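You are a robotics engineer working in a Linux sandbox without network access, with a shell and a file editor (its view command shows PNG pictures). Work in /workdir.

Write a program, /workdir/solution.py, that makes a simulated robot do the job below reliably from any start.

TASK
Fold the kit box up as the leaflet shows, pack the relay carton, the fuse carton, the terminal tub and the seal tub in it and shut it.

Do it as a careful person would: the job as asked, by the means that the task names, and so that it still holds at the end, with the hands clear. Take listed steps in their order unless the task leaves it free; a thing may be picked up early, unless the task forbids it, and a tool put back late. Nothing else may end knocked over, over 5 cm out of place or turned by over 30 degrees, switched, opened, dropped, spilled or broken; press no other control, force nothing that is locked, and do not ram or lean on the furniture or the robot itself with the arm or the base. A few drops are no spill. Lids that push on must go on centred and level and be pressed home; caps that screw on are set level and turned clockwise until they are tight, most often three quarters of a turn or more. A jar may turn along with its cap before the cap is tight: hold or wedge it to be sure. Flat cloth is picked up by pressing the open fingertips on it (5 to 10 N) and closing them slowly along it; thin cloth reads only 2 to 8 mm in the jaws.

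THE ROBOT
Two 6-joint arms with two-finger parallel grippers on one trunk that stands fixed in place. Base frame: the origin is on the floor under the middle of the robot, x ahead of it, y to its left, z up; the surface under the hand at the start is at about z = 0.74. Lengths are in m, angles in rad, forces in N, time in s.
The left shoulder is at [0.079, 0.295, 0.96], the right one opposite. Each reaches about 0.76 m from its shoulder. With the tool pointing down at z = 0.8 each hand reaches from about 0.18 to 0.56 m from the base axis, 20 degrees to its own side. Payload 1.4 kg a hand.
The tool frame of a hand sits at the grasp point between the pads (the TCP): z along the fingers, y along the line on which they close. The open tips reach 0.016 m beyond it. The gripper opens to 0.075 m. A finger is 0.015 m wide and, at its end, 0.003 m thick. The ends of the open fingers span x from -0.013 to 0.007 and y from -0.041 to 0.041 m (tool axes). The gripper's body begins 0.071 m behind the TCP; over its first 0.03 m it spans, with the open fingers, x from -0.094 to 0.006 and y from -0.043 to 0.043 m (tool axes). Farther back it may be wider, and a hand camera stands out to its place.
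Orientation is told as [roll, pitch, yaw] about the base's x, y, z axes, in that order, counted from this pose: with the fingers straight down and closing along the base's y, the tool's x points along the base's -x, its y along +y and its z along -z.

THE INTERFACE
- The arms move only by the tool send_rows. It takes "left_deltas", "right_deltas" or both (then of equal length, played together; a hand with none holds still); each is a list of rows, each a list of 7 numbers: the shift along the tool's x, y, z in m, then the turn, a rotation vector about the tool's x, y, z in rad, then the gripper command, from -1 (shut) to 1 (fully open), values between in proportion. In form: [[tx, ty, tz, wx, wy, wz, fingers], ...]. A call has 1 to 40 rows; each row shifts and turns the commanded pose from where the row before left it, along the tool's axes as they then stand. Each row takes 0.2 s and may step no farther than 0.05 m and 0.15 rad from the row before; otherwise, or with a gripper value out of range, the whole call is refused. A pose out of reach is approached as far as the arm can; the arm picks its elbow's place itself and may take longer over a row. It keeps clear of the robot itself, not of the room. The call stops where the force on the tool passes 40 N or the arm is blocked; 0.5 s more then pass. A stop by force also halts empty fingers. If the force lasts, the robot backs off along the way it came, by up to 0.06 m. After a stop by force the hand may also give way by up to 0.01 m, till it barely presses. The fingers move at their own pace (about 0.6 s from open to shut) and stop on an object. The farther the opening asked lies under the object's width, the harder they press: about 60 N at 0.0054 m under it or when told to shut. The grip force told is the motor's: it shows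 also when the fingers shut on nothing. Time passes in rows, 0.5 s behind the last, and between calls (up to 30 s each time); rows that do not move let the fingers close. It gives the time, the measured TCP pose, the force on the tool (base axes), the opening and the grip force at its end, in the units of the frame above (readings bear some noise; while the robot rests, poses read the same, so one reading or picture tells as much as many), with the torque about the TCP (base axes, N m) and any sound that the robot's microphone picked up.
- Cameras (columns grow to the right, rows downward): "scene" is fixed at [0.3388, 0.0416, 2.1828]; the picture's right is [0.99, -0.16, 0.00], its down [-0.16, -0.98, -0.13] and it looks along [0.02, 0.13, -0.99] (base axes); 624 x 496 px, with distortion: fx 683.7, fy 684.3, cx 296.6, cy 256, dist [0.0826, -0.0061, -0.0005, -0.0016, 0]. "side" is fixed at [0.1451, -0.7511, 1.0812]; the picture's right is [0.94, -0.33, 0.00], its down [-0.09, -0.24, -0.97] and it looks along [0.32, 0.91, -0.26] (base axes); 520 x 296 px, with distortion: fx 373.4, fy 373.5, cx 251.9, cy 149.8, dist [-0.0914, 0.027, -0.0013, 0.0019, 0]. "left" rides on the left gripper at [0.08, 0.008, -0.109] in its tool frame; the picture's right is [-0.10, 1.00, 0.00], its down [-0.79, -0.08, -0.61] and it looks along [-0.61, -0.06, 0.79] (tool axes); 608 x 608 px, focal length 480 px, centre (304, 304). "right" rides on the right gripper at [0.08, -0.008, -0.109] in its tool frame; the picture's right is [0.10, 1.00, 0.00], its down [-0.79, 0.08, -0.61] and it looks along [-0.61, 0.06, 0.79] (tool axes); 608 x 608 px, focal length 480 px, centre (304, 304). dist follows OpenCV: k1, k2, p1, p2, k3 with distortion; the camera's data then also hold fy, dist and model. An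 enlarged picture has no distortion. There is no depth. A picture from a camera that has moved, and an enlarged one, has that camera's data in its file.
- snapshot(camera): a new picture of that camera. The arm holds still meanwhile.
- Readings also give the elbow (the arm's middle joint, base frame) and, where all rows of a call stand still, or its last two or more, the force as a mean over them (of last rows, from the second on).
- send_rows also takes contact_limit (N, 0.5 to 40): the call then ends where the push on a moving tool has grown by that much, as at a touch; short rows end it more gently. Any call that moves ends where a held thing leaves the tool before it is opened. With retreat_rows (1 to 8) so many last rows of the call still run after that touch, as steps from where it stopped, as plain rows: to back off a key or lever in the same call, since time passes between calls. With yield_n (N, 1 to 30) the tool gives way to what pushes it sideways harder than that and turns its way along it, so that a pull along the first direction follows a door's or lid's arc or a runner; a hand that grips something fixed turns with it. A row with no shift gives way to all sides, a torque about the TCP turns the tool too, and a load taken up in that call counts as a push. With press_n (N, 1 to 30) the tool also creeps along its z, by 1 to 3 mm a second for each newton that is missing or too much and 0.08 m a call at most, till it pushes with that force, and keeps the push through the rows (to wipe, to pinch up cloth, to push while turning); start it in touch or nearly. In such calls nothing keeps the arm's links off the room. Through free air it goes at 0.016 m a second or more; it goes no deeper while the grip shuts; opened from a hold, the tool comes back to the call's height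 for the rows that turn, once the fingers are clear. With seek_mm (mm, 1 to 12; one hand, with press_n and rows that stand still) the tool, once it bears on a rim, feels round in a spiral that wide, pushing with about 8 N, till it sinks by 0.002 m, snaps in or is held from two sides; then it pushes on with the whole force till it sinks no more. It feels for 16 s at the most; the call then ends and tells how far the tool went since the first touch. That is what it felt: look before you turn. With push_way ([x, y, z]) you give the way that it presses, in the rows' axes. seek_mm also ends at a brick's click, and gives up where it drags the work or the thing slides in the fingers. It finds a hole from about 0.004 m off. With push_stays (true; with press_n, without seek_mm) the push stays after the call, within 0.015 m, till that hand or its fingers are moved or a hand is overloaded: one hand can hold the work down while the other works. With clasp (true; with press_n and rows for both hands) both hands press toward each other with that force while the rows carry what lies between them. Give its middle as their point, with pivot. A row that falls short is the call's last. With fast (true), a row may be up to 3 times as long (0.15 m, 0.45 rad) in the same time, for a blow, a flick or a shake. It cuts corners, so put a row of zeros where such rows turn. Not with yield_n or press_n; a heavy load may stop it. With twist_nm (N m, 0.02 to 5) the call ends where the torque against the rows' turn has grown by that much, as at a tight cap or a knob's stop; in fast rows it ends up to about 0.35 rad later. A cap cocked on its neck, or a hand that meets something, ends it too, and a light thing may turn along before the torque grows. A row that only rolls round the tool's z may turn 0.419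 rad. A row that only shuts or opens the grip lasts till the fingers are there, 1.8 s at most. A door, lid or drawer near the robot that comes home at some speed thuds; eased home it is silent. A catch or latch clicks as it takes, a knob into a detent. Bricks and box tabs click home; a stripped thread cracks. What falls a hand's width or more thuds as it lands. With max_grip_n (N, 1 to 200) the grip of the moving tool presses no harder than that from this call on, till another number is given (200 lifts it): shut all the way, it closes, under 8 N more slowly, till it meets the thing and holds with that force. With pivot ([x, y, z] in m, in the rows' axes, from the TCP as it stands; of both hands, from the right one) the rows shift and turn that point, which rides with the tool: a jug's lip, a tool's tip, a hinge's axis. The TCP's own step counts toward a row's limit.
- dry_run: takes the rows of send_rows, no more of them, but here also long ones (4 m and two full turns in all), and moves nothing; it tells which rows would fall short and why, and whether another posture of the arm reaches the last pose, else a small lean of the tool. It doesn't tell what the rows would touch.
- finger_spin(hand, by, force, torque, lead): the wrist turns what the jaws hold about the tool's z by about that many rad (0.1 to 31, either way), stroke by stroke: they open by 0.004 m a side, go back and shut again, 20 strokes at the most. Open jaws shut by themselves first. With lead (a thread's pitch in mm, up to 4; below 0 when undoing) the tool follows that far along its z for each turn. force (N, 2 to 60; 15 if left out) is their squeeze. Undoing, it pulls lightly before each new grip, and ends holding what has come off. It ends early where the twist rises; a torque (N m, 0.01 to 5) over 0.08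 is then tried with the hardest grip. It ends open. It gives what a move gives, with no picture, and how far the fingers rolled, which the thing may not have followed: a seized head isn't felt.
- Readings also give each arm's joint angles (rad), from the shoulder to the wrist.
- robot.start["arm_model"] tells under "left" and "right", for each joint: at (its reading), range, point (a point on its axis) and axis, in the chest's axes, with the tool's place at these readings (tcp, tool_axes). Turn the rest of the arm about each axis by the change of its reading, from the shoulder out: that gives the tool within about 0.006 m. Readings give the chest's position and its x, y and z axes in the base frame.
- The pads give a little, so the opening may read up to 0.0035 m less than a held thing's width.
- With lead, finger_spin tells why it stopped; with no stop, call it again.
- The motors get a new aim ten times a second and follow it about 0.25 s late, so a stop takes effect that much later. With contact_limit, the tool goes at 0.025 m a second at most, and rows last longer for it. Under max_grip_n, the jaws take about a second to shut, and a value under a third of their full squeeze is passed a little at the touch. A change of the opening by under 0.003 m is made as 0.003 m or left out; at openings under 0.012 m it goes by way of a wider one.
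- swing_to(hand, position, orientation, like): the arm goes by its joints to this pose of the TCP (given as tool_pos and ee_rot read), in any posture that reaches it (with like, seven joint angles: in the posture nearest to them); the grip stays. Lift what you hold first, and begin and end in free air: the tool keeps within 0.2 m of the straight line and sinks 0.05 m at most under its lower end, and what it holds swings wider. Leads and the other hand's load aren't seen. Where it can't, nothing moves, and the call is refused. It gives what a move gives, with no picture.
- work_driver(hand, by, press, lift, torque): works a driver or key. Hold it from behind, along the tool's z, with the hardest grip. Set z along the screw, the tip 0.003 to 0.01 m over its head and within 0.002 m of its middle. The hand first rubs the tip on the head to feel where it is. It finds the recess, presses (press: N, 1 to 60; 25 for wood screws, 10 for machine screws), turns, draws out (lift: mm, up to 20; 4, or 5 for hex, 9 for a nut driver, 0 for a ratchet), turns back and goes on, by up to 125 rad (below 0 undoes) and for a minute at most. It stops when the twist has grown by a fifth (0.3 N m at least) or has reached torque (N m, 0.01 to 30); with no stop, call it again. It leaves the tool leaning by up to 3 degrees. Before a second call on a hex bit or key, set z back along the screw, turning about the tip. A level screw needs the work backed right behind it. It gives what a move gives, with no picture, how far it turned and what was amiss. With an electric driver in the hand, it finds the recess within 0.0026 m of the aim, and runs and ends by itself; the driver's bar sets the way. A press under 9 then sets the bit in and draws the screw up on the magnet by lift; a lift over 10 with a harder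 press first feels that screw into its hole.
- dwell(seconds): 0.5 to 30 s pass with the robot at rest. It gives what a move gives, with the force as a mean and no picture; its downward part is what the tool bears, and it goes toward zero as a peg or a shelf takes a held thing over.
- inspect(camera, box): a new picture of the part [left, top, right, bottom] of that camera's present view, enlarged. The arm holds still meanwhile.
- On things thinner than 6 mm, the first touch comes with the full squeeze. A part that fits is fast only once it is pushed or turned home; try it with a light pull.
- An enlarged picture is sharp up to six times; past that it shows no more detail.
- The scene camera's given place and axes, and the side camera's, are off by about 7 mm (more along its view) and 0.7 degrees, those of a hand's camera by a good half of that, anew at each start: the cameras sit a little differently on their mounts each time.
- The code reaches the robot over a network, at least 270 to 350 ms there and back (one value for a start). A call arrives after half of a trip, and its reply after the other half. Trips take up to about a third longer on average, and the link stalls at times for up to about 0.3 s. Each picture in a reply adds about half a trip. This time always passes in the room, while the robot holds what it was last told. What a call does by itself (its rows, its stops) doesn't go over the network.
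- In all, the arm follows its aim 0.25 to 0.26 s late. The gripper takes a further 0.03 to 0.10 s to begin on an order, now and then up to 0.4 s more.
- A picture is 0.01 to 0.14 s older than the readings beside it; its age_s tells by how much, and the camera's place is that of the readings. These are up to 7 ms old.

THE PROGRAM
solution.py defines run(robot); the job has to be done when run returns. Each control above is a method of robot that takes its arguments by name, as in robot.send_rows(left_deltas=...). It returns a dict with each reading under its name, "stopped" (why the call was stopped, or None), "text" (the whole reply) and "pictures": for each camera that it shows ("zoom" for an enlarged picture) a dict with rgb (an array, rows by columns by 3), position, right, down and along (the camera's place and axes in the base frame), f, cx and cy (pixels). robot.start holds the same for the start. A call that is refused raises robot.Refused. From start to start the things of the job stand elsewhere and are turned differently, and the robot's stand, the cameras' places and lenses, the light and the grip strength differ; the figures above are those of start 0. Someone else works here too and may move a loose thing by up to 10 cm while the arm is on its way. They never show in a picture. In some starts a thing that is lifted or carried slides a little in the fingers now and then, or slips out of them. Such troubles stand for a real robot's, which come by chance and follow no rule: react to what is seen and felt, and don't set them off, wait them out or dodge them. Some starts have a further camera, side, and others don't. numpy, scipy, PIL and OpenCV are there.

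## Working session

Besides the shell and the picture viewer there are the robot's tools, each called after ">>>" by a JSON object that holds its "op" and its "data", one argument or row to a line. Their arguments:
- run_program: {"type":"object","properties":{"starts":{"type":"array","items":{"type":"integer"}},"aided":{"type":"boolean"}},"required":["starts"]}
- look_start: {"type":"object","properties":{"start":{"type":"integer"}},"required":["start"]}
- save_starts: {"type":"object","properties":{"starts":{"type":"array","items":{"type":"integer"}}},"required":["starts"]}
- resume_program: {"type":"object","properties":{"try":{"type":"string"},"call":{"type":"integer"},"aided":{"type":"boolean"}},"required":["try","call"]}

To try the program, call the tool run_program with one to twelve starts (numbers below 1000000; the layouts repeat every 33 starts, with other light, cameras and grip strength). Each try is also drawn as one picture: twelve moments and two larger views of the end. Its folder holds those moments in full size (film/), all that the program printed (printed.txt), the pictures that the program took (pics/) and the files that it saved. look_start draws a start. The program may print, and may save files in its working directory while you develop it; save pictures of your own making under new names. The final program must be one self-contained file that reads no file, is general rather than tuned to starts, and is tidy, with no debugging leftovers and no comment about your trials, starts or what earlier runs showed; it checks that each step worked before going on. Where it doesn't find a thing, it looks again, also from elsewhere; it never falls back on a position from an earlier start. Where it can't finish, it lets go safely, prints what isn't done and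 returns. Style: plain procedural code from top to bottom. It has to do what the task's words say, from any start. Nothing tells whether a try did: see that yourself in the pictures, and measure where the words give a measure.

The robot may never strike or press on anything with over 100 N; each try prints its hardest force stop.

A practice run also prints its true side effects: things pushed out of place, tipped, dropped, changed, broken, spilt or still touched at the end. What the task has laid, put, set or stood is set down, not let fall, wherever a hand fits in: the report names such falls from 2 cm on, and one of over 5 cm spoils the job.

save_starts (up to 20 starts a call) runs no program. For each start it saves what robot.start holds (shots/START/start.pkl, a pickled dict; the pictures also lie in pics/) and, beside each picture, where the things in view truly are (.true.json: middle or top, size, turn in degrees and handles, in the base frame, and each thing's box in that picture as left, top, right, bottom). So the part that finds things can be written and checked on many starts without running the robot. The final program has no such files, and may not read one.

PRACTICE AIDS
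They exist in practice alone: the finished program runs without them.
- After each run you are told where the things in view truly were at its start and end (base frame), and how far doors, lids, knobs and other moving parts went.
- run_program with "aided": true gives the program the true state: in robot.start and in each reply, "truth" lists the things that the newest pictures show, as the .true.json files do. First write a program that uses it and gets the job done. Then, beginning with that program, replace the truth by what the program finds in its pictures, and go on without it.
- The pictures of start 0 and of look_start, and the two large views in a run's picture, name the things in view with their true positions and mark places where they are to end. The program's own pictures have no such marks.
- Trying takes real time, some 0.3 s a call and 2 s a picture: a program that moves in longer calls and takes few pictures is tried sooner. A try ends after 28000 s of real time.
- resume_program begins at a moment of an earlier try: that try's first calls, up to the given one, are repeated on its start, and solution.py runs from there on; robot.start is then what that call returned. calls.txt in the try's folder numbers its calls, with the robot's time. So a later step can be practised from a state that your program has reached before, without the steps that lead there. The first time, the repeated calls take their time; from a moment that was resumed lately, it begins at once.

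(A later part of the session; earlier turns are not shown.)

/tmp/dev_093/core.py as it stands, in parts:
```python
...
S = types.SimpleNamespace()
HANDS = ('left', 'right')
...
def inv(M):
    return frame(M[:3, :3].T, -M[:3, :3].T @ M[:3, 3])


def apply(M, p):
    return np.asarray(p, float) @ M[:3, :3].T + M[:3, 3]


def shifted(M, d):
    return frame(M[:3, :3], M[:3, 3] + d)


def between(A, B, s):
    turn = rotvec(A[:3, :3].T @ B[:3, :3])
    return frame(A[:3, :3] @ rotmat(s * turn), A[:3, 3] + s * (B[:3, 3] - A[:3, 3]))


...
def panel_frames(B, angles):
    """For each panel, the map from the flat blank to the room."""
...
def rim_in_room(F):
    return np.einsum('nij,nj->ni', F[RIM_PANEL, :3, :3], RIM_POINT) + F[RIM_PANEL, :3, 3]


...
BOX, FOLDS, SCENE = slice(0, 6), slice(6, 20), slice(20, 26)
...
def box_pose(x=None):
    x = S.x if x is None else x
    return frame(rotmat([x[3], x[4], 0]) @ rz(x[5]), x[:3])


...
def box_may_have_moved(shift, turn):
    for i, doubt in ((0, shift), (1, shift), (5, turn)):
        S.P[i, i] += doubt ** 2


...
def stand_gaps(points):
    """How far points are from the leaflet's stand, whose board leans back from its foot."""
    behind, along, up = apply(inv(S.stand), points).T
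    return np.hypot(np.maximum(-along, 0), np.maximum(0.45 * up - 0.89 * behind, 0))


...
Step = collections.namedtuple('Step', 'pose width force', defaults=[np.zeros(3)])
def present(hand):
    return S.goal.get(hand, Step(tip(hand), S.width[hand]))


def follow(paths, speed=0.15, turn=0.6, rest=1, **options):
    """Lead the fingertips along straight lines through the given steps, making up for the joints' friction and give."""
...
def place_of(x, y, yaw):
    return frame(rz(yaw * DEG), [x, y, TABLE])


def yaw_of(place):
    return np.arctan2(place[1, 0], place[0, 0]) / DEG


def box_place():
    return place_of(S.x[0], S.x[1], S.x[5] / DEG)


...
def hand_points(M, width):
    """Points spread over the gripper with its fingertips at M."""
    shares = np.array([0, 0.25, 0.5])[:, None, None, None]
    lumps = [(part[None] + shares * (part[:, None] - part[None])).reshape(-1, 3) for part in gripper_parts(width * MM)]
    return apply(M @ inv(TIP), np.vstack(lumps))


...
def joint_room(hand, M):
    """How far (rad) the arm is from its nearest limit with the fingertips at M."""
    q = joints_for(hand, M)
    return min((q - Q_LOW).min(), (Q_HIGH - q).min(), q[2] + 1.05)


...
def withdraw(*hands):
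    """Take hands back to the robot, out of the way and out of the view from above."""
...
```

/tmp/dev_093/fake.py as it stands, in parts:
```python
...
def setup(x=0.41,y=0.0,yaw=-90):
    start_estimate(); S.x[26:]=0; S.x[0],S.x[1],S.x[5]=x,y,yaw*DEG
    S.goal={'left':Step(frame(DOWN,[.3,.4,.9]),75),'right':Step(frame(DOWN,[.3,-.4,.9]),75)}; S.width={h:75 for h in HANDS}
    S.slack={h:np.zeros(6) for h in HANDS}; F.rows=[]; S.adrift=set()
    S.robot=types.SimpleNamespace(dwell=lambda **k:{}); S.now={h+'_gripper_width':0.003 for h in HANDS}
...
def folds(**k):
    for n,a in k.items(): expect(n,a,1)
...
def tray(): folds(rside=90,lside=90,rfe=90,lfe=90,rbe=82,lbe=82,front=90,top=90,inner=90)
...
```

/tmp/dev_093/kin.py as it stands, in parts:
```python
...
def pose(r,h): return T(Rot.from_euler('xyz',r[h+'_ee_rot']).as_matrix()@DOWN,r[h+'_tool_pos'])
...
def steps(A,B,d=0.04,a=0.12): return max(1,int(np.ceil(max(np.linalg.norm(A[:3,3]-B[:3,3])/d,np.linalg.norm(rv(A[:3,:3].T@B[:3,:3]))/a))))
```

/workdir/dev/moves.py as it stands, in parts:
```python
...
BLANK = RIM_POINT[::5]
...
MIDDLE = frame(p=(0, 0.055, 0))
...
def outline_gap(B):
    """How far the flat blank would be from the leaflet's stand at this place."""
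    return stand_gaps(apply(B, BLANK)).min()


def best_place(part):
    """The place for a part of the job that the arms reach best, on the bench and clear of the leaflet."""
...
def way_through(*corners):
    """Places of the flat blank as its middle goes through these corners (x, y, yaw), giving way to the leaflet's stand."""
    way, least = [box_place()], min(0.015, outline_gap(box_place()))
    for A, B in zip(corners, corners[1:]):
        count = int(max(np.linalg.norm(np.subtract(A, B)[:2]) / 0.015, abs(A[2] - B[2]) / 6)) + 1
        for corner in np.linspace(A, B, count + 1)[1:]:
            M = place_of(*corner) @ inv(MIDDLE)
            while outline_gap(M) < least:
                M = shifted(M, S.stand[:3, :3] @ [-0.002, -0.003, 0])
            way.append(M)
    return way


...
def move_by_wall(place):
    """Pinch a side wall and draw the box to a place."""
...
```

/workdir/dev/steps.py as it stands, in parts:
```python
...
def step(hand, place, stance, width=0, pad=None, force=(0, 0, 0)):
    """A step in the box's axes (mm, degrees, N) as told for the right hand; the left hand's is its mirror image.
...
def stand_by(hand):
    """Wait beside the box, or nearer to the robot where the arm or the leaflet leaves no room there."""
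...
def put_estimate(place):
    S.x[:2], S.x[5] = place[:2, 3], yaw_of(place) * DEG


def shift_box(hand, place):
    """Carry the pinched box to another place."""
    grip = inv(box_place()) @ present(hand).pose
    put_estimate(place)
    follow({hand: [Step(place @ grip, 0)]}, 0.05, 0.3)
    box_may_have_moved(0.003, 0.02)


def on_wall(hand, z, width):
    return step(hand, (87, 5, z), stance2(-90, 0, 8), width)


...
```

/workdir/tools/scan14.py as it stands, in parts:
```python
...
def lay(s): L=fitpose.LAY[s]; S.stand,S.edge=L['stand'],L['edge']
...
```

```bash
cd /workdir; sed -n 1,330p dev/core.py
```

```text
"""Fold the kit box as the leaflet shows, pack the two cartons and the two tubs in it, and shut it.

A model of the blank is fitted to the cameras' pictures. That tells where the box is, how far each crease is folded and
where the fingertips truly are. Card springs back, so each crease is bent well past the angle at which it is to stay.
"""
import collections
import contextlib
import re
import types
import cv2
import numpy as np
from scipy.ndimage import map_coordinates
from scipy.spatial import cKDTree
from scipy.spatial.transform import Rotation

S = types.SimpleNamespace()
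HANDS = ('left', 'right')
SIGN = {'left': -1, 'right': 1}
OTHER = {'left': 'right', 'right': 'left'}
UP = np.array([0, 0, 1.0])
TABLE = 0.74
MM = 0.001
DEG = np.pi / 180


class Unfinished(Exception):
    """A step could not be done."""


class Lost(Exception):
    """The box is not where, or not as, it was expected, or a hand ran into something."""


# ---------------------------------------------------------------- poses

def sin(degrees):
    return np.sin(degrees * DEG)


def cos(degrees):
    return np.cos(degrees * DEG)


def rx(a):
    c, s = np.cos(a), np.sin(a)
    return np.array([[1, 0, 0], [0, c, -s], [0, s, c]])


def ry(a):
    c, s = np.cos(a), np.sin(a)
    return np.array([[c, 0, s], [0, 1, 0], [-s, 0, c]])


def rz(a):
    c, s = np.cos(a), np.sin(a)
    return np.array([[c, -s, 0], [s, c, 0], [0, 0, 1]])


def rotmat(v):
    return cv2.Rodrigues(np.array(v, float))[0]


def rotvec(R):
    return Rotation.from_matrix(R).as_rotvec()


def frame(R=np.eye(3), p=(0, 0, 0)):
    M = np.eye(4)
    M[:3, :3], M[:3, 3] = R, p
    return M


def inv(M):
    return frame(M[:3, :3].T, -M[:3, :3].T @ M[:3, 3])


def apply(M, p):
    return np.asarray(p, float) @ M[:3, :3].T + M[:3, 3]


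def shifted(M, d):
    return frame(M[:3, :3], M[:3, 3] + d)


def between(A, B, s):
    turn = rotvec(A[:3, :3].T @ B[:3, :3])
    return frame(A[:3, :3] @ rotmat(s * turn), A[:3, 3] + s * (B[:3, 3] - A[:3, 3]))


def apart(A, B):
    return np.linalg.norm(A[:3, 3] - B[:3, 3]), np.linalg.norm(rotvec(A[:3, :3].T @ B[:3, :3]))


def unit(v):
    return v / np.maximum(np.linalg.norm(v, axis=-1, keepdims=True), 1e-12)


def wrap(a):
    return (a + np.pi) % (2 * np.pi) - np.pi


# ---------------------------------------------------------------- the arms
# Joint angles count from "upper arm upright, forearm level, tool down", alike for both arms.

DOWN = np.diag([-1.0, 1, -1])
SHOULDER = {'left': np.array([0.06, 0.3, 0.96]), 'right': np.array([0.06, -0.3, 0.96])}
Q_LOW = np.array([-2.0, -1.535, -1.535, -3.106, -1.535, -2.059])
Q_HIGH = np.array([2.0, 2.059, 1.483, -0.035, 1.535, 2.059])
UPPER, FORE = 0.264, np.hypot(0.245, 0.06)
WRIST_TO_TCP = np.array([-0.044, 0, -0.1663])
FRICTION_LAG = np.array([0.004, 0.013, 0.008, 0.005, 0.008, 0.006])
STIFFNESS = np.array([72.0, 75, 70, 8.7, 9, 9])
PLAY = 0.003
TIP = frame(p=(0.001, 0, 0.016))


def links(hand, q):
    """Tool pose, and a point and the axis of each joint."""
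    R1 = rz(q[0])
    p2 = SHOULDER[hand] + R1 @ [0.02, 0, 0]
    p3 = p2 + R1 @ ry(q[1]) @ [0, 0, UPPER]
    p4 = p3 + R1 @ ry(q[1] + q[2]) @ [0.245, 0, 0.06]
    R4 = R1 @ ry(q[1] + q[2] + q[3])
    wrist = p4 + R4 @ [0, 0, -0.074]
    R6 = R4 @ rx(-q[4]) @ rz(-q[5])
    points = np.array([SHOULDER[hand], p2, p3, p4, wrist, wrist])
    axes = np.array([R1[:, 2], R1[:, 1], R1[:, 1], R1[:, 1], -R4[:, 0], -R6[:, 2]])
    return frame(R6 @ DOWN, wrist + R6 @ WRIST_TO_TCP), points, axes


def fk(hand, q):
    return links(hand, q)[0]


def ik(hand, M):
    R6 = M[:3, :3] @ DOWN
    w = M[:3, 3] - R6 @ WRIST_TO_TCP - SHOULDER[hand]
    q1 = np.arctan2(w[1], w[0])
    L = rz(-q1) @ R6
    pitch, side, roll = np.arctan2(L[0, 2], L[2, 2]), np.arcsin(np.clip(L[1, 2], -1, 1)), -np.arctan2(L[1, 0], L[1, 1])
    x, z = np.hypot(w[0], w[1]) - 0.02 + 0.074 * np.sin(pitch), w[2] + 0.074 * np.cos(pitch)
    d = np.hypot(x, z)
    q2 = np.arctan2(x, z) - np.arccos(np.clip((UPPER ** 2 + d * d - FORE ** 2) / (2 * UPPER * d), -1, 1))
    elbow = np.arccos(np.clip((UPPER ** 2 + FORE ** 2 - d * d) / (2 * UPPER * FORE), -1, 1))
    q3 = np.pi - elbow - np.arctan2(0.245, 0.06)
    return np.array([q1, q2, q3, pitch - q2 - q3, side, roll])


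def push_torques(hand, q, force):
    """The joint torques with which the fingertips push with this force."""
    M, points, axes = links(hand, q)
    return np.cross(axes, apply(M, TIP[:3, 3]) - points) @ force


def weight_torques(hand, q):
    M, points, axes = links(hand, q)
    centres = np.array([(points[1] + points[2]) / 2, (points[2] + points[3]) / 2, points[3], points[4],
                        apply(M, [-0.044, 0, -0.1])])
    loads = 9.8 * np.array([1.5, 1.0, 0.45, 0.35, 0.8])
    moments = [loads[max(j - 1, 0):] @ (centres[max(j - 1, 0):] - points[j]) for j in range(6)]
    return np.array([m[0] * a[1] - m[1] * a[0] for m, a in zip(moments, axes)])


# ---------------------------------------------------------------- the blank (mm; +y points to the lid)

def mirrored(outline):
    return [(-x, y) for x, y in outline[::-1]]


def both_halves(outline):
    return outline + mirrored(outline)


CARD = 0.003
SIDE = [(86.5, -63.2), (129.3, -63.2), (129.3, 63.2), (86.5, 63.2)]
FRONT_EAR = [(89.3, -63.2), (89.3, -118), (117.3, -118), (127.2, -98.4), (127.2, -63.2)]
BACK_EAR = [(89.3, 63.2), (127.2, 63.2), (127.2, 93.8), (117.3, 113.4), (89.3, 113.4)]
WING = [(82.2, 116), (88.5, 117.3), (95.5, 121.8), (103, 129.7), (110, 141), (116.6, 154.2), (116.6, 212.5), (82.2, 226)]
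SLOT = [(29.2, -61.3), (29.2, -56.8), (65.6, -56.8), (65.6, -61.3)]
PANELS = {  # parent, a point of the crease, its axis, outline
    'base': ('base', (0, 0), (0, 0), both_halves([(86.5, -66.5), (86.5, 66.5)])),
    'rside': ('base', (86.5, 0), (0, -1), SIDE),
    'lside': ('base', (-86.5, 0), (0, 1), mirrored(SIDE)),
    'rfe': ('rside', (0, -63.2), (-1, 0), FRONT_EAR),
    'lfe': ('lside', (0, -63.2), (-1, 0), mirrored(FRONT_EAR)),
    'rbe': ('rside', (0, 63.2), (1, 0), BACK_EAR),
    'lbe': ('lside', (0, 63.2), (1, 0), mirrored(BACK_EAR)),
    'front': ('base', (0, -66.5), (-1, 0), both_halves([(87.6, -109.5), (87.6, -71), (86.3, -66.5)])),
    'top': ('front', (0, -109.5), (-1, 0), both_halves([(83.4, -116.4), (83.4, -109.5)])),
    'inner': ('top', (0, -116.4), (-1, 0), both_halves([(29.9, -156.2), (31.8, -159.2), (62.8, -159.2),
                                                        (64.9, -156.2), (80.5, -156.2), (83.4, -116.4)])),
    'back': ('base', (0, 66.5), (1, 0), both_halves([(86.2, 66.5), (86.2, 109.8)])),
    'lid': ('back', (0, 109.8), (1, 0), both_halves([(82.2, 109.8), (82.2, 232.7)])),
    'rwing': ('lid', (82.2, 0), (0, -1), WING),
    'lwing': ('lid', (-82.2, 0), (0, 1), mirrored(WING)),
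    'flap': ('lid', (0, 232.7), (1, 0), both_halves([(77, 232.7), (65.5, 267.3)])),
}
NAMES = list(PANELS)
PARENT = [NAMES.index(p[0]) for p in PANELS.values()]
CREASE_AT = np.array([(*p[1], 0) for p in PANELS.values()]) * MM
CREASE_AXIS = np.array([(*p[2], 0) for p in PANELS.values()], float)
OUTLINES = [np.array(p[3]) * MM for p in PANELS.values()]
SLOTS = [np.array(SLOT) * MM, np.array(mirrored(SLOT)) * MM]
CARRIED_BY = np.zeros((len(NAMES), len(NAMES)))
for _i in range(1, len(NAMES)):
    CARRIED_BY[_i] = CARRIED_BY[PARENT[_i]]
    CARRIED_BY[_i, _i] = 1


def panel_frames(B, angles):
    """For each panel, the map from the flat blank to the room."""
    F = [B]
    for i in range(1, len(NAMES)):
        R = rotmat(CREASE_AXIS[i] * angles[i - 1])
        F.append(F[PARENT[i]] @ frame(R, CREASE_AT[i] - R @ CREASE_AT[i]))
    return np.array(F)


def rim_points(step):
    panel, point, normal = [], [], []
    for i, outline in list(enumerate(OUTLINES)) + [(0, slot) for slot in SLOTS]:
        for a, b in zip(outline, np.roll(outline, -1, 0)):
            n = max(1, int(np.linalg.norm(b - a) / step))
            along = unit(b - a)
            for s in (np.arange(n) + 0.5) / n:
                panel.append(i)
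                point.append([*(a + s * (b - a)), 0])
                normal.append([along[1], -along[0], 0])
    return np.array(panel), np.array(point), np.array(normal)


RIM_PANEL, RIM_POINT, RIM_NORMAL = rim_points(0.002)


def rim_in_room(F):
    return np.einsum('nij,nj->ni', F[RIM_PANEL, :3, :3], RIM_POINT) + F[RIM_PANEL, :3, 3]


def within(outline, xy):
    a, b = outline[None], np.roll(outline, -1, 0)[None]
    x, y = xy[:, :1], xy[:, 1:2]
    crossing = a[..., 0] + (b[..., 0] - a[..., 0]) * (y - a[..., 1]) / (b[..., 1] - a[..., 1] + 1e-15)
    return (((a[..., 1] > y) != (b[..., 1] > y)) & (x < crossing)).sum(1) % 2 == 1


def first_hit(F, eye, X):
    """Share of the way from the eye to each point at which card is met (inf: none)."""
    best = np.full(len(X), np.inf)
    for i, outline in enumerate(OUTLINES):
        o, d = apply(inv(F[i]), eye), (X - eye) @ F[i, :3, :3]
        low, high = outline.min(0), outline.max(0)
        for z in (-CARD / 2, 0, CARD / 2):
            s = (z - o[2]) / (d[:, 2] + 1e-12)
            xy = o[:2] + s[:, None] * d[:, :2]
            k = np.nonzero((s > 0) & (s < best) & (xy > low).all(1) & (xy < high).all(1))[0]
            k = k[within(outline, xy[k])]
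            if i == 0:
                k = k[~(within(SLOTS[0], xy[k]) | within(SLOTS[1], xy[k]))]
            best[k] = s[k]
    return best


# ---------------------------------------------------------------- what is estimated
# One Gaussian holds the box's pose, its fold angles, the scene camera's error and the arms' errors.

BOX, FOLDS, SCENE = slice(0, 6), slice(6, 20), slice(20, 26)
ARM = {'left': slice(26, 59), 'right': slice(59, 92)}
MOUNT, OFFSET, SAG, SLACK, LENS, WANDER = (slice(0, 6), slice(6, 12), slice(12, 15), slice(15, 21), slice(21, 27),
                                           slice(27, 33))
WANDER_SIGMA = 0.002


def start_estimate():
    mean, sigma = np.zeros(33), np.zeros(33)
    sigma[MOUNT] = [0.02, 0.02, 0.01, 0.01, 0.01, 0.005]
    sigma[OFFSET] = [0.02, 0.02, 0.02, 0.07, 0.04, 0.06]
    mean[SAG], sigma[SAG] = [0, 0.004, 0.008], [0.002, 0.003, 0.006]
    mean[SLACK], sigma[SLACK] = [0.003, 0.001, 0.001, 0.001, 0.002, 0.0015], 0.0012
    sigma[LENS] = [0.003] * 3 + [0.006] * 3
    sigma[WANDER] = WANDER_SIGMA
    S.x = np.r_[0.4, 0, TABLE + CARD / 2, np.zeros(23), mean, mean]
    S.P = np.diag(np.r_[1, 1, 1e-4, 1e-3, 1e-3, 1, [0.003] * 14, [0.006] * 3 + [0.01] * 3, sigma, sigma] ** 2)


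def box_pose(x=None):
    x = S.x if x is None else x
    return frame(rotmat([x[3], x[4], 0]) @ rz(x[5]), x[:3])


def fold(name):
    return S.x[5 + NAMES.index(name)] / DEG


def expect(name, degrees, doubt):
    """Forget what is known of a fold, and expect it about here."""
    i = 5 + NAMES.index(name)
    S.P[i, :] = S.P[:, i] = 0
    S.x[i], S.P[i, i] = degrees * DEG, (doubt * DEG) ** 2


def box_may_have_moved(shift, turn):
    for i, doubt in ((0, shift), (1, shift), (5, turn)):
        S.P[i, i] += doubt ** 2


def joint_errors(e, hand, q, slack):
    sag = np.r_[0, e[SAG], 0, 0] * weight_torques(hand, q)
    return e[OFFSET] + e[WANDER] + sag - e[SLACK] * slack


def mount(e):
    return frame(rotmat(e[MOUNT][3:]), e[MOUNT][:3])


def tool(hand, x=None):
    """Where the tool truly is."""
    e, q = (S.x if x is None else x)[ARM[hand]], S.q[hand]
    return mount(e) @ fk(hand, q + joint_errors(e, hand, q, S.slack[hand]))


def tip(hand):
    """The tool's frame, moved to the middle between the fingertips."""
    return tool(hand) @ TIP


def joints_for(hand, M, slack=np.zeros(6)):
    """The joint readings that truly put the fingertips at M."""
    e = S.x[ARM[hand]]
    true = ik(hand, inv(mount(e)) @ M @ inv(TIP))
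    return true - joint_errors(e, hand, true - e[OFFSET], slack)
```

```bash
cd /workdir; sed -n 640,975p dev/core.py
```

```text
        costs = {}
        for degrees in (fold(name), *range(0, 121, 8)):
            x = S.x.copy()
            x[5 + NAMES.index(name)] = degrees * DEG
            costs[degrees] = contradiction(x, *sights) + 2 * abs(degrees - fold(name))
        expect(name, min(costs, key=costs.get), 6)


def look(camera, *doubtful):
    """Update the estimate from a new picture, if it can be made to agree with that. Gives whether it can."""
    picture = take_close(apply(box_pose(), [0, 0.05, 0]), 0.24) if camera == 'scene' else take(camera)
    x, P = S.x.copy(), S.P.copy()
    for wary in (1, 2):
        if absorb(camera, picture, wary) and contradiction(S.x, *evidence(camera, picture)) < 150 * wary:
            return True
        S.x, S.P = x.copy(), P.copy()
        if wary == 1:
            guess_folds(doubtful, evidence(camera, picture))
            S.P[FOLDS, FOLDS] += np.diag(np.where(abs(S.x[FOLDS]) > 5 * DEG, 3 * DEG, 0) ** 2)
            box_may_have_moved(0.005, 0.04)
            if camera in ARM:
                S.P[ARM[camera], ARM[camera]][WANDER, WANDER] += np.eye(6) * 0.006 ** 2
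    return False


def look_before(hand):
    """Look at the box with a hand's camera before that hand touches it.

    After a vain look the box is found afresh from above. If that leads the hand to the same spot, every fold is
    doubted; and if the picture still tells nothing, the view from above has to do.
    """
    again = apart(tip(hand), S.vain_spot)[0] < 0.01
    if not look(hand, *NAMES[1:] * int(again)) and not again:
        S.vain_spot = tip(hand)
        raise Lost('the box is not as expected')


def search_box(turn):
    """Search the whole bench for the box as it is folded, turned by up to so many degrees from where it was."""
    half, picture = 95, take('scene')
    _, red, blue, light = hues('scene', picture)
    votes = plan_view('scene', picture, card_mask(red, blue, light) * 1.0 - ((red < -0.12) & (light > 0.4)))
    votes[stand_gaps(PLAN.reshape(-1, 3)).reshape(votes.shape) == 0] = 0
    eye, best = np.array(picture['position']), (-np.inf,)
    for yaw in S.x[5] + np.arange(-turn, turn, 3) * DEG:
        shape = np.zeros((2 * half + 1,) * 2, np.float32)
        for F, outline in zip(panel_frames(frame(rz(yaw), S.x[:3]), S.x[FOLDS]), OUTLINES):
            points = apply(F, np.c_[outline, np.zeros(len(outline))]) - eye
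            shadow = eye + points * (TABLE - eye[2]) / points[:, 2:] - S.x[:3]
            cv2.fillPoly(shape, [(shadow[:, :2] / CELL + half).round().astype(np.int32)], 1)
        shape = 2 * shape - cv2.dilate(shape, np.ones((11, 11)))
        _, score, _, where = cv2.minMaxLoc(cv2.matchTemplate(votes, shape / abs(shape).sum(), cv2.TM_CCORR))
        best = max(best, (score, *PLAN[where[1] + half, where[0] + half, :2], wrap(yaw)))
    for i, value, doubt in zip((0, 1, 5), best[1:], (0.02, 0.02, 0.1)):
        S.P[i, :] = S.P[:, i] = 0
        S.x[i], S.P[i, i] = value, doubt ** 2


def absorb_fingertips(hand, picture):
    """Tie the hand camera to the open fingertips that it sees."""
    image = cv2.GaussianBlur(picture['rgb'].astype(np.float32).max(2), (0, 0), 0.8)
    rows, residual = [], []
    for side in (-1, 1):
        corner = np.array([0.0063, side * (S.now[hand + '_gripper_width'] / 2 + 0.0011), 0.0154])

        def pixel(lens):
            return project(picture, CAMERA_ON_TOOL[hand] @ frame(rotmat(lens[3:]), lens[:3]), corner)
        lens = S.x[ARM[hand]][LENS]
        left, top = (pixel(np.zeros(6)) - [60, 55]).astype(int)
        window = image[top:top + 130, left:left + 120]
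        level = (np.percentile(window, 8) + np.percentile(window, 70)) / 2
        dark = cv2.morphologyEx((window < level).astype(np.uint8), cv2.MORPH_OPEN, np.ones((3, 3)))
        _, labels, stats, _ = cv2.connectedComponentsWithStats(dark)
        ys, xs = np.nonzero(labels == 1 + stats[1:, cv2.CC_STAT_AREA].argmax())
        if not 5 < ys.min() < 110 or not 15 < (ys == ys.min() + 20).sum() < 40:
            return False
        seen = np.array([left + xs[ys < ys.min() + 4].mean(), top + ys.min()])
        H = np.zeros((2, len(S.x)))
        H[:, ARM[hand]][:, LENS] = np.stack([(pixel(lens + 1e-5 * e) - pixel(lens)) / 1e-5 for e in np.eye(6)], 1)
        rows.append(H / 0.6)
        residual.append((seen - pixel(lens)) / 0.6)
    H, residual = np.vstack(rows), np.concatenate(residual)
    if residual @ np.linalg.solve(H @ S.P @ H.T + np.eye(4), residual) > 25:
        return False
    fuse(H, residual)
    return True


# ---------------------------------------------------------------- moving

def told_pose(reply, hand):
    return frame(Rotation.from_euler('xyz', reply[hand + '_ee_rot']).as_matrix() @ DOWN, reply[hand + '_tool_pos'])


def note(reply):
    """Take over the readings of a reply. A stop makes the measured pose the commanded one."""
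    if 'left_tool_pos' not in reply:
        return
    S.now = reply
    S.heard += reply.get('heard') or ''
    for hand in HANDS:
        if reply.get('stopped') or hand + ' hand out of reach' in reply['text']:
            S.aim[hand] = told_pose(reply, hand)
            S.adrift.add(hand)
        q = ik(hand, told_pose(reply, hand))
        moved = q - S.q[hand]
        S.q[hand] = q
        S.slack[hand] = np.clip(S.slack[hand] + moved / PLAY, -1, 1)
        keep = np.exp(-abs(moved).sum() / 0.5)
        i = np.arange(len(S.x))[ARM[hand]][WANDER]
        S.x[i] *= keep
        S.P[i, :] *= keep
        S.P[:, i] *= keep
        S.P[i, i] += (1 - keep ** 2) * WANDER_SIGMA ** 2


def begin(robot):
    S.robot, S.now, S.scene = robot, robot.start, robot.start['pictures']['scene']
    S.rng, S.cast, S.heard = np.random.default_rng(0), {}, ''
    S.items, S.stand, S.edge, S.vain_spot = {}, frame(p=(9, 0, TABLE)), 0, frame()
    S.calibrated = {hand: False for hand in HANDS}
    S.aim = {hand: told_pose(robot.start, hand) for hand in HANDS}
    S.q = {hand: ik(hand, S.aim[hand]) for hand in HANDS}
    S.slack = {hand: np.zeros(6) for hand in HANDS}
    S.goal, S.width, S.adrift = {}, {hand: 75 for hand in HANDS}, set()
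    start_estimate()
    for camera in ('scene', *HANDS):
        hues(camera, robot.start['pictures'][camera])


def play(aims, rest=0, **options):
    """Send each hand through its list of (commanded tool pose, opening)."""
    tracks = {hand: [] for hand in aims}
    count = max(len(steps) for steps in aims.values())
    steps = {hand: [(S.aim[hand], 0)] + aims[hand] + aims[hand][-1:] * (count - len(aims[hand])) for hand in aims}
    for k in range(count):
        gaps = [apart(steps[hand][k][0], steps[hand][k + 1][0]) for hand in aims]
        n = int(max(max(d / 0.048, a / 0.14) for d, a in gaps)) + 1
        for hand in aims:
            (A, _), (B, width) = steps[hand][k:k + 2]
            tracks[hand] += [(between(A, B, (i + 1) / n), width) for i in range(n)]
    tracks = {hand: track + track[-1:] * rest for hand, track in tracks.items()}
    for first in range(0, len(next(iter(tracks.values()))), 40):
        rows = {}
        for hand, track in tracks.items():
            rows[hand + '_deltas'] = []
            for M, width in track[first:first + 40]:
                D = inv(S.aim[hand]) @ M
                rows[hand + '_deltas'].append([float(v) for v in (*D[:3, 3], *rotvec(D[:3, :3]), width / 37.5 - 1)])
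                S.aim[hand], S.width[hand] = M, width
        left_over = {hand: [(S.aim[hand], S.width[hand])] for hand in HANDS}
        reply = S.robot.send_rows(**rows, **options)
        note(reply)
        for hand, track in tracks.items():
            way = np.array([ik(hand, M) for M, _ in track[first:first + 40]])
            lag = way[-1] - S.q[hand]
            S.slack[hand] = np.where(np.ptp(way, axis=0) > 0.03, np.clip(lag / FRICTION_LAG * 2, -1, 1), S.slack[hand])
        stopped = reply['stopped'] or ''
        if 'left the tool' in stopped:
            row = first + int(re.search(r'row (\d+)', stopped).group(1))
            left_over.update({hand: track[row - 1:] for hand, track in tracks.items()})
            return play(left_over, **options)
        if stopped or 'out of reach' in reply['text']:
            S.goal = {hand: goal for hand, goal in S.goal.items() if hand not in aims and not stopped}
            if stopped:
                raise Lost(stopped)
            return


def anchor(hand):
    """A stop leaves the commanded pose in doubt; in free air, command it afresh."""
    if hand in S.adrift or astray(hand) > 0.02:
        R, position = S.aim[hand][:3, :3], S.aim[hand][:3, 3]
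        with contextlib.suppress(S.robot.Refused):
            note(S.robot.swing_to(hand=hand, position=position.tolist(), like=S.now[hand + '_joint angles'],
                                  orientation=Rotation.from_matrix(R @ DOWN).as_euler('xyz').tolist()))
            S.adrift.discard(hand)


Step = collections.namedtuple('Step', 'pose width force', defaults=[np.zeros(3)])


def present(hand):
    return S.goal.get(hand, Step(tip(hand), S.width[hand]))


def follow(paths, speed=0.15, turn=0.6, rest=1, **options):
    """Lead the fingertips along straight lines through the given steps, making up for the joints' friction and give."""
    count = max(len(path) for path in paths.values())
    corners = {hand: [present(hand)] + path + path[-1:] * (count - len(path)) for hand, path in paths.items()}
    dense = {hand: [] for hand in paths}
    for k in range(count):
        seconds = 0
        for A, B in (c[k:k + 2] for c in corners.values()):
            far, angle = apart(A.pose, B.pose)
            seconds = max(seconds, far / speed, angle / turn, np.linalg.norm(B.force - A.force) / 20,
                          abs(B.width - A.width) / 100)
        n = int(seconds / 0.2) + 1
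        for hand, c in corners.items():
            A, B = c[k:k + 2]
            dense[hand] += [Step(between(A.pose, B.pose, s), A.width + s * (B.width - A.width), A.force + s * (B.force - A.force))
                            for s in np.arange(1, n + 1) / n]
    aims = {}
    for hand, path in dense.items():
        before, lead, aims[hand] = joints_for(hand, corners[hand][0].pose), S.slack[hand].copy(), []
        for step in path:
            q = joints_for(hand, step.pose)
            lead = np.clip(lead + (q - before) / 0.002, -1, 1)
            give = push_torques(hand, q, step.force) / STIFFNESS
            aims[hand].append((fk(hand, q + give + lead * (FRICTION_LAG + S.x[ARM[hand]][SLACK])), np.clip(step.width, 0, 75)))
            before = q
        S.goal[hand] = path[-1]
    play(aims, rest, **options)


def astray(hand):
    """How far the fingertips are from their goal."""
    return apart(tip(hand), present(hand).pose)[0]


def settle(hands, tolerance, rounds):
    """Nudge the joints until the fingertips rest at their goals."""
    for _ in range(rounds):
        aims = {}
        for hand in hands:
            if astray(hand) > tolerance:
                need = joints_for(hand, present(hand).pose, S.slack[hand]) - S.q[hand]
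                lag = ik(hand, S.aim[hand]) - S.q[hand]
                way = np.sign(need)
                unstick = np.clip(0.8 * FRICTION_LAG - way * lag, 0, 1.6 * FRICTION_LAG) + (1 - way * S.slack[hand]) * S.x[ARM[hand]][SLACK]
                aims[hand] = [(fk(hand, S.q[hand] + lag + need + way * unstick * (abs(need) > 0.0015)), S.width[hand])]
        if aims:
            play(aims, 1)


def set_grip(hand, width, **options):
    S.goal[hand] = present(hand)._replace(width=width)
    play({hand: [(S.aim[hand], width)]}, **options)


def attitude(camera, lean_to=0.0, lean=0.0):
    """Fingers down with the hand camera towards one bearing, then the hand leant towards another (degrees)."""
    axis = np.array([-np.sin(lean_to * DEG), np.cos(lean_to * DEG), 0])
    return rotmat(axis * lean * DEG) @ rz((camera - 180) * DEG) @ DOWN


def place_of(x, y, yaw):
    return frame(rz(yaw * DEG), [x, y, TABLE])


def yaw_of(place):
    return np.arctan2(place[1, 0], place[0, 0]) / DEG


def box_place():
    return place_of(S.x[0], S.x[1], S.x[5] / DEG)


def at(x, y, z, R):
    """A fingertip pose over the box: mm in the box's axes, z above the bench."""
    return box_place() @ frame(R, np.array([x, y, z]) * MM)


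def hand_points(M, width):
    """Points spread over the gripper with its fingertips at M."""
    shares = np.array([0, 0.25, 0.5])[:, None, None, None]
    lumps = [(part[None] + shares * (part[:, None] - part[None])).reshape(-1, 3) for part in gripper_parts(width * MM)]
    return apply(M @ inv(TIP), np.vstack(lumps))


def room_gap(points):
    """How far these points stay from the leaflet's stand and from the robot's body."""
    body = np.hypot(np.maximum(points[:, 0] - 0.16, 0), np.maximum(points[:, 2] - 0.87, 0))
    return min(stand_gaps(points).min(), body.min())


def joint_room(hand, M):
    """How far (rad) the arm is from its nearest limit with the fingertips at M."""
    q = joints_for(hand, M)
    return min((q - Q_LOW).min(), (Q_HIGH - q).min(), q[2] + 1.05)


def travel(hand, *goals, speed=0.18):
    """Go along straight lines, turning the hand the way round that the wrist allows."""
    path, before = [], present(hand)
    for goal in goals:
        A, B = joints_for(hand, before.pose), joints_for(hand, goal.pose)
        for s in (1 / 3, 2 / 3) if abs(A - B).max() > 1 else ():
            halfway = frame(fk(hand, A + s * (B - A))[:3, :3], between(before.pose, goal.pose, s)[:3, 3])
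            path.append(Step(halfway, before.width + s * (goal.width - before.width)))
        path.append(goal)
        before = goal
    follow({hand: path}, speed, 0.7)


def withdraw(*hands):
    """Take hands back to the robot, out of the way and out of the view from above."""
    for hand in hands:
        goal = frame(attitude(-SIGN[hand] * 110), [0.2, -SIGN[hand] * 0.31, TABLE + 0.18])
        M, width, _ = present(hand)
        raised = shifted(M, UP * max(TABLE + 0.1 - M[2, 3], 0))
        while joint_room(hand, raised) < 0 and apart(raised, M)[0] < 0.12:
            raised = shifted(raised, 0.01 * unit(SHOULDER[hand] - raised[:3, 3]))
        if apart(M, goal)[0] > 0.01:
            travel(hand, Step(raised, width), Step(goal, 75), speed=0.22)
        anchor(hand)


def release(*hands):
    """Take the force off hands, lower what they carry till it rests, open their fingers and back them off a little."""
    S.goal.clear()
    for hand in hands:
        M, width = tip(hand), S.now[hand + '_gripper_width'] / MM
        if S.width[hand] == 0 and width > 15:
            with contextlib.suppress(Lost):
                follow({hand: [Step(shifted(M, UP * (TABLE + 0.004 - M[2, 3])), 0)]}, contact_limit=10)
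        follow({hand: [Step(tip(hand), S.width[hand])]})
    for hand in hands:
        M, width = tip(hand), max(S.now[hand + '_gripper_width'] / MM + 10, 20)
        set_grip(hand, min(width, 75), rest=3, max_grip_n=200)
        follow({hand: [Step(M @ frame(p=(0, 0, -0.035)), width)]}, 0.08)


def look_out(hand, point):
    """A picture of the bench about a point from a hand's camera."""
    out = (point - SHOULDER[hand]) * [1, 1, 0]
    place = SHOULDER[hand] + unit(out) * np.clip(np.linalg.norm(out) - 0.04, 0.2, 0.4)
    M = frame(attitude(np.arctan2(-out[1], -out[0]) / DEG), [place[0], place[1], TABLE + 0.17])
    while stand_gaps(hand_points(M, 75)).min() < 0.04:
        M = shifted(M, -0.01 * unit(out))
    travel(hand, Step(M, 75), speed=0.22)
    return take(hand)
```

```bash
cd /workdir; grep -n "def stand_gaps" -A14 dev/core.py; grep -n "^STAND" -B1 -A6 dev/core.py; cat tools/plantest2.py; python - <<'E'
import sys; sys.path.insert(0,'/workdir/dev'); sys.path.insert(0,'/workdir/tools')
import fitpose, numpy as np
for s,L in fitpose.LAY.items():
    st=L['stand']; print(s, np.round(st[:2,3]*1000), round(np.degrees(np.arctan2(st[1,0],st[0,0]))), round(L['edge']*1000), end=' | ')
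E
```

```text
609:def stand_gaps(points):
610-    """How far points are from the leaflet's stand, whose board leans back from its foot."""
611-    behind, along, up = apply(inv(S.stand), points).T
612-    return np.hypot(np.maximum(-along, 0), np.maximum(0.45 * up - 0.89 * behind, 0))
613-
614-
615-def evidence(camera, picture):
616-    """Lines of sight past the box: the eye, their ends, whether they show card or bench, and the area (mm2) of each."""
617-    C = camera_pose(camera, picture, S.x)
618-    _, red, blue, light = hues(camera, picture)
619-    pixel = picture['f'] * MM / np.linalg.norm(S.x[:3] - C[:3, 3])
620-    stride, free = int(3 * pixel) + 1, ~hands_mask(camera, picture, C)
621-    card, bench = (cv2.erode((mask & free).astype(np.uint8), np.ones((int(5 * pixel) | 1,) * 2))[::stride, ::stride] > 0
622-                   for mask in (on_box(picture, C, card_mask(red - 0.06, blue + 0.1, light)), bench_mask(red, blue, light)))
623-    v, u = np.nonzero(card | bench)
import sys; sys.path.insert(0,'/workdir/dev'); sys.path.insert(0,'/workdir/tools')
import fake
from fake import *
import fitpose, moves, items, time
from moves import *
F.verbose=False; F.gaps=False
msgs=[]; core.trace=lambda t:msgs.append(t)
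rng=np.random.default_rng(1)
def pz(B): return B[0,3],B[1,3],yaw_of(B)
for s,L in fitpose.LAY.items():
  if len(sys.argv)>2 and str(s) not in sys.argv[2:]: continue
  for rep in range(int(sys.argv[1])):
    b=L['things']['kit box']; e=rng.normal(0,.008,2)*(rep>0); setup(*(b['centre'][:2]+e),b['yaw']); S.stand,S.edge=shifted(L['stand'],np.r_[e+rng.normal(0,.01,2)*(rep>0),0]),L['edge']+e[0]
    B=best_place('sides'); st=[]; t=time.time()
    try:
        for k in range(10):
            if is_at(B): break
            F.rows=[]; carry_blank(way_to(B)); st.append(msgs[-1].split(' [')[0][6:].replace(' of ','/')+('s' if '129' in msgs[-1] else 'e')+'j%.2f'%min(r[1][0] for r in F.rows[2:]))
            S.x[:2]+=rng.normal(0,.004,2)*(rep>0)
    except Unfinished: st.append('STUCK (%.2f %.2f %.0f)'%pz(box_place()))
    print(s,*st,'%.0fs'%(time.time()-t))
0 [677. 126.] 4 252 | 1 [582.  26.] -14 212 | 2 [707. 166.] 3 320 | 3 [657. 144.] -1 208 | 4 [566.  30.] -11 260 | 5 [653.  -5.] 1 256 | 6 [663. 124.] 9 248 | 7 [562. 193.] -2 240 | 8 [631.  90.] 11 288 | 9 [614.  12.] -1 252 | 10 [701. 104.] -3 256 | 11 [576.  51.] -8 184 | 12 [714.  67.] 15 260 | 13 [725.  43.] 15 256 | 14 [427.  -3.] -9 200 | 15 [555.  45.] 10 148 | 16 [619.  42.] -10 276 | 17 [739. -34.] 3 288 | 18 [753. 104.] -1 312 | 19 [588. 193.] -11 260 | 20 [653. 189.] -6 240 | 21 [576.   2.] -12 208 | 22 [617. -39.] 18 172 | 23 [698. 135.] 1 224 | 24 [629. 196.] -2 244 | 25 [687. 158.] 3 296 | 26 [705.  35.] -6 356 | 27 [653. -50.] 8 216 | 28 [597.   3.] 5 196 | 29 [645. 153.] -2 316 | 30 [540.  43.] 2 192 | 31 [727.  11.] 10 316 | 32 [700. -42.] 15 252 | 
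```

>>> {"op": "look_start", "data": {
  "start": 14
}}

```text
clock: 0.0
left_tool_pos: [0.2743, -0.009, 0.9546]
left_ee_rot: [-0.003, -0.014, -0.006]
left_wrist_force: [0.0, 0.2, -0.8]
left_ft_torque: [-0.04, -0.01, 0.03]
left_gripper_width: 0.0749
left_finger_force: 0.0
left_joint angles: [0.878, 0.506, 0.0, 1.286, 1.337, 1.58, 0.873]
left_elbow: [0.155, 0.1859, 1.191]
right_tool_pos: [0.3175, -0.3576, 1.0026]
right_ee_rot: [-0.01, -0.003, 0.011]
right_wrist_force: [-1.7, -0.8, 0.8]
right_ft_torque: [-0.01, 0.0, 0.01]
right_gripper_width: 0.0749
right_finger_force: 0.0
right_joint angles: [-0.182, 0.129, 0.0, 1.597, 1.408, 1.581, -0.192]
right_elbow: [0.113, -0.3101, 1.2218]
chest position: [0.0001, 0.0, 0.9599]
chest axes: [[1.0, -0.0004, 0.0], [0.0004, 1.0, 0.0], [0.0, 0.0, 1.0]]
pictures: runs/094_start14/pics/000_scene.png, runs/094_start14/pics/000_right.png, runs/094_start14/pics/000_left.png, runs/094_start14/pics/000_side.png
```

View /workdir/runs/094_start14/pics/000_scene.png

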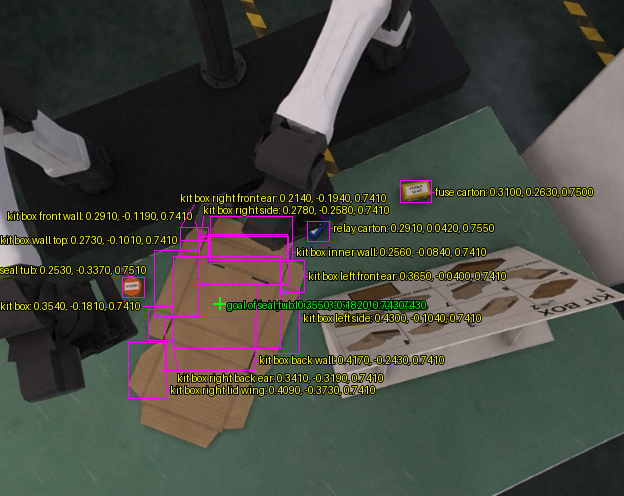

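```bash
cd /workdir; python - <<'E'
import re
p='dev/steps.py'; s=open(p).read()
old=s[s.index('def shift_box'):s.index('def on_wall')]
new='''def give_way(place, points, least):
    """Shift a place until these points of the box stay so far from the leaflet's stand."""
    while stand_gaps(apply(place, points)).min() < least:
        place = shifted(place, S.stand[:3, :3] @ [-0.002, -0.003, 0])
    return place


def shift_box(hand, place):
    """Carry the pinched box to another place, round the leaflet's stand."""
    start = box_place()
    grip, rim = inv(start) @ present(hand).pose, apply(inv(start), rim_in_room(panel_frames(box_pose(), S.x[FOLDS])))
    least = min(0.02, *(stand_gaps(apply(end, rim)).min() for end in (start, place)))
    way = [give_way(between(start, place, share), rim, least) for share in (0.2, 0.4, 0.6, 0.8)]
    put_estimate(place)
    follow({hand: [Step(B @ grip, 0) for B in (*way, place)]}, 0.05, 0.3)
    box_may_have_moved(0.003, 0.02)


'''
s=s.replace(old,new); open(p,'w').write(s)
p='dev/moves.py'; s=open(p).read()
old='''        for corner in np.linspace(A, B, count + 1)[1:]:
            M = place_of(*corner) @ inv(MIDDLE)
            while outline_gap(M) < least:
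                M = shifted(M, S.stand[:3, :3] @ [-0.002, -0.003, 0])
            way.append(M)
'''
new='''        way += [give_way(place_of(*corner) @ inv(MIDDLE), BLANK, least) for corner in np.linspace(A, B, count + 1)[1:]]
'''
assert old in s; s=s.replace(old,new); open(p,'w').write(s)
E
cat > /tmp/mv14.py <<'E'
import sys; sys.path.insert(0,'/workdir/dev'); sys.path.insert(0,'/workdir/tools')
from scan14 import *
import scan14
for L in map(int,sys.argv[1:]):
  for a,b,f in (('sides','front',dict(rside=87,lside=87,rfe=84,lfe=84,rbe=82,lbe=82)),('front','lid',None),('lid','wings',dict(back=48,lid=20)),('wings','shut',dict(back=43,lid=18,rwing=92,lwing=92,flap=70))):
    setup(); lay(L); A=best_place(a); B=best_place(b); setup(A[0,3],A[1,3],yaw_of(A)); lay(L)
    if a!='sides': tray()
    if f: folds(**f)
    for h in HANDS: S.goal[h]=step(h,(170,0,85),(-90,0,15))
    for h in HANDS: stand_by(h)
    G=[]
    def rec(paths,*aa,**k):
        for h,p in paths.items():
            prev=S.goal[h]; g=9; j=9
            for st in p:
                for s in np.linspace(0,1,8): 
                    M=between(prev.pose,st.pose,s); g=min(g,stand_gaps(hand_points(M,st.width)).min()); j=min(j,joint_room(h,M))
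                prev=st
            S.goal[h]=p[-1]; G.append('%s:%s %.0f/%.2f'%(h[0],sys._getframe(1).f_code.co_name[:6],g*1000,j))
            if sys._getframe(1).f_code.co_name=='shift_box':
                rim=apply(inv(box_place()),rim_in_room(panel_frames(box_pose(),S.x[FOLDS]))); grip=inv(box_place())@p[-1].pose
                G.append('box['+' '.join('%.0f'%(1000*stand_gaps(apply(st.pose@inv(grip),rim)).min()) for st in p)+']')
    steps.follow=moves.follow=core.follow=rec
    move_by_wall(B)
    for h in HANDS: stand_by(h)
    withdraw(*HANDS)
    for h in HANDS: stand_by(h)
    print(L,a,b,np.round(A[:2,3]*1000),np.round(B[:2,3]*1000),*G)
E
python /tmp/mv14.py 14 30 4
```

```text
14 sides front [ 383. -214.] [ 430. -160.] r:travel 265/0.76 r:take_w 261/0.86 r:move_b 265/0.86 r:shift_ 194/0.87 box[114 94 73 53 31] r:move_b 194/0.96 r:move_b 190/0.77 l:lift_h 36/1.03 l:travel 36/1.03 r:lift_h 190/0.77 r:travel 194/0.61 l:travel 56/0.29 r:travel 259/0.29 l:lift_h 265/0.29 l:travel 56/0.29 r:lift_h 323/0.29 r:travel 265/0.29
14 front lid [ 430. -160.] [ 331. -146.] r:travel 190/0.61 r:take_w 190/0.88 r:move_b 194/0.96 r:shift_ 193/0.79 box[29 28 27 26 25] r:move_b 195/0.79 r:move_b 192/0.79 l:lift_h 56/1.14 l:travel 56/0.76 r:lift_h 199/0.88 r:travel 201/0.75 l:travel 57/0.29 r:travel 271/0.29 l:lift_h 265/0.29 l:travel 57/0.29 r:lift_h 323/0.29 r:travel 283/0.29
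14 lid wings [ 331. -146.] [330. -55.] r:travel 195/0.75 r:take_w 192/0.78 r:move_b 195/0.78 r:shift_ 101/0.79 box[20 19 20 19 18] r:move_b 100/0.98 r:move_b 99/0.84 l:lift_h 57/0.76 l:travel 57/0.76 r:lift_h 114/0.84 r:travel 114/0.78 l:travel 94/0.29 r:travel 198/0.29 l:lift_h 265/0.29 l:travel 94/0.29 r:lift_h 323/0.29 r:travel 198/0.29
14 wings shut [330. -55.] [ 375. -135.] r:travel 106/0.78 r:take_w 98/0.96 r:move_b 100/0.98 r:shift_ 101/0.88 box[10 12 9 23 40] r:move_b 171/1.01 r:move_b 168/0.84 l:lift_h 94/0.87 l:travel 51/0.85 r:lift_h 170/0.84 r:travel 173/0.69 l:travel 51/0.29 r:travel 244/0.29 l:lift_h 265/0.29 l:travel 51/0.29 r:lift_h 323/0.29 r:travel 259/0.29
30 sides front [ 387. -113.] [ 435. -100.] r:travel 249/0.77 r:take_w 241/0.94 r:move_b 244/1.03 r:shift_ 207/0.90 box[64 59 53 47 42] r:move_b 206/0.90 r:move_b 203/0.73 l:lift_h 75/0.55 l:travel 51/0.50 r:lift_h 215/0.73 r:travel 217/0.63 l:travel 51/0.29 r:travel 316/0.29 l:lift_h 326/0.29 l:travel 51/0.29 r:lift_h 438/0.29 r:travel 315/0.29
30 front lid [ 435. -100.] [361. -77.] r:travel 209/0.63 r:take_w 203/0.83 r:move_b 206/0.90 r:shift_ 207/0.90 box[37 32 27 22 18] r:move_b 216/1.02 r:move_b 215/0.83 l:lift_h 51/0.50 l:travel 51/0.50 r:lift_h 234/0.83 r:travel 235/0.78 l:travel 116/0.29 r:travel 321/0.29 l:lift_h 326/0.29 l:travel 116/0.29 r:lift_h 438/0.29 r:travel 321/0.29
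30 lid wings [361. -77.] [385.   0.] r:travel 225/0.78 r:take_w 215/0.94 r:move_b 216/1.02 r:shift_ 143/0.89 box[80 76 72 68 64] r:move_b 141/0.89 r:move_b 141/0.71 l:lift_h 116/0.73 l:travel 103/0.71 r:lift_h 164/0.71 r:travel 164/0.71 l:travel 103/0.29 r:travel 236/0.29 l:lift_h 326/0.29 l:travel 103/0.29 r:lift_h 438/0.29 r:travel 236/0.29
30 wings shut [385.   0.] [385.   0.] l:travel 103/0.70 l:take_w 99/0.80 l:move_b 100/0.88 l:shift_ 103/0.88 box[56 56 56 56 56] l:move_b 100/0.88 l:move_b 99/0.70 l:lift_h 127/0.70 l:travel 103/0.70 r:lift_h 236/0.76 r:travel 236/0.76 l:travel 103/0.29 r:travel 236/0.29 l:lift_h 326/0.29 l:travel 103/0.29 r:lift_h 438/0.29 r:travel 236/0.29
4 sides front [ 384. -126.] [ 438. -110.] r:travel 258/0.77 r:take_w 251/0.95 r:move_b 253/1.00 r:shift_ 203/0.91 box[63 53 44 34 24] r:move_b 202/0.91 r:move_b 200/0.73 l:lift_h 109/0.53 l:travel 88/0.48 r:lift_h 210/0.73 r:travel 211/0.62 l:travel 88/0.29 r:travel 306/0.29 l:lift_h 387/0.29 l:travel 88/0.29 r:lift_h 440/0.29 r:travel 306/0.29
4 front lid [ 438. -110.] [353. -94.] r:travel 204/0.62 r:take_w 200/0.83 r:move_b 202/0.91 r:shift_ 203/0.91 box[24 24 24 25 25] r:move_b 235/0.95 r:move_b 235/0.85 l:lift_h 88/0.48 l:travel 88/0.48 r:lift_h 252/0.85 r:travel 252/0.78 l:travel 165/0.29 r:travel 331/0.29 l:lift_h 387/0.29 l:travel 165/0.29 r:lift_h 440/0.29 r:travel 331/0.29
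4 lid wings [353. -94.] [385.   0.] r:travel 243/0.78 r:take_w 234/0.95 r:move_b 235/0.95 r:shift_ 151/0.89 box[110 104 99 95 90] r:move_b 149/0.89 r:move_b 149/0.71 l:lift_h 165/0.74 l:travel 163/0.71 r:lift_h 172/0.71 r:travel 172/0.71 l:travel 163/0.29 r:travel 230/0.29 l:lift_h 387/0.29 l:travel 163/0.29 r:lift_h 440/0.29 r:travel 230/0.29
4 wings shut [385.   0.] [385.   0.] l:travel 143/0.70 l:take_w 128/0.80 l:move_b 129/0.88 l:shift_ 133/0.88 box[82 82 82 82 82] l:move_b 129/0.88 l:move_b 129/0.70 l:lift_h 156/0.70 l:travel 157/0.70 r:lift_h 230/0.76 r:travel 230/0.76 l:travel 163/0.29 r:travel 230/0.29 l:lift_h 387/0.29 l:travel 163/0.29 r:lift_h 440/0.29 r:travel 230/0.29
```

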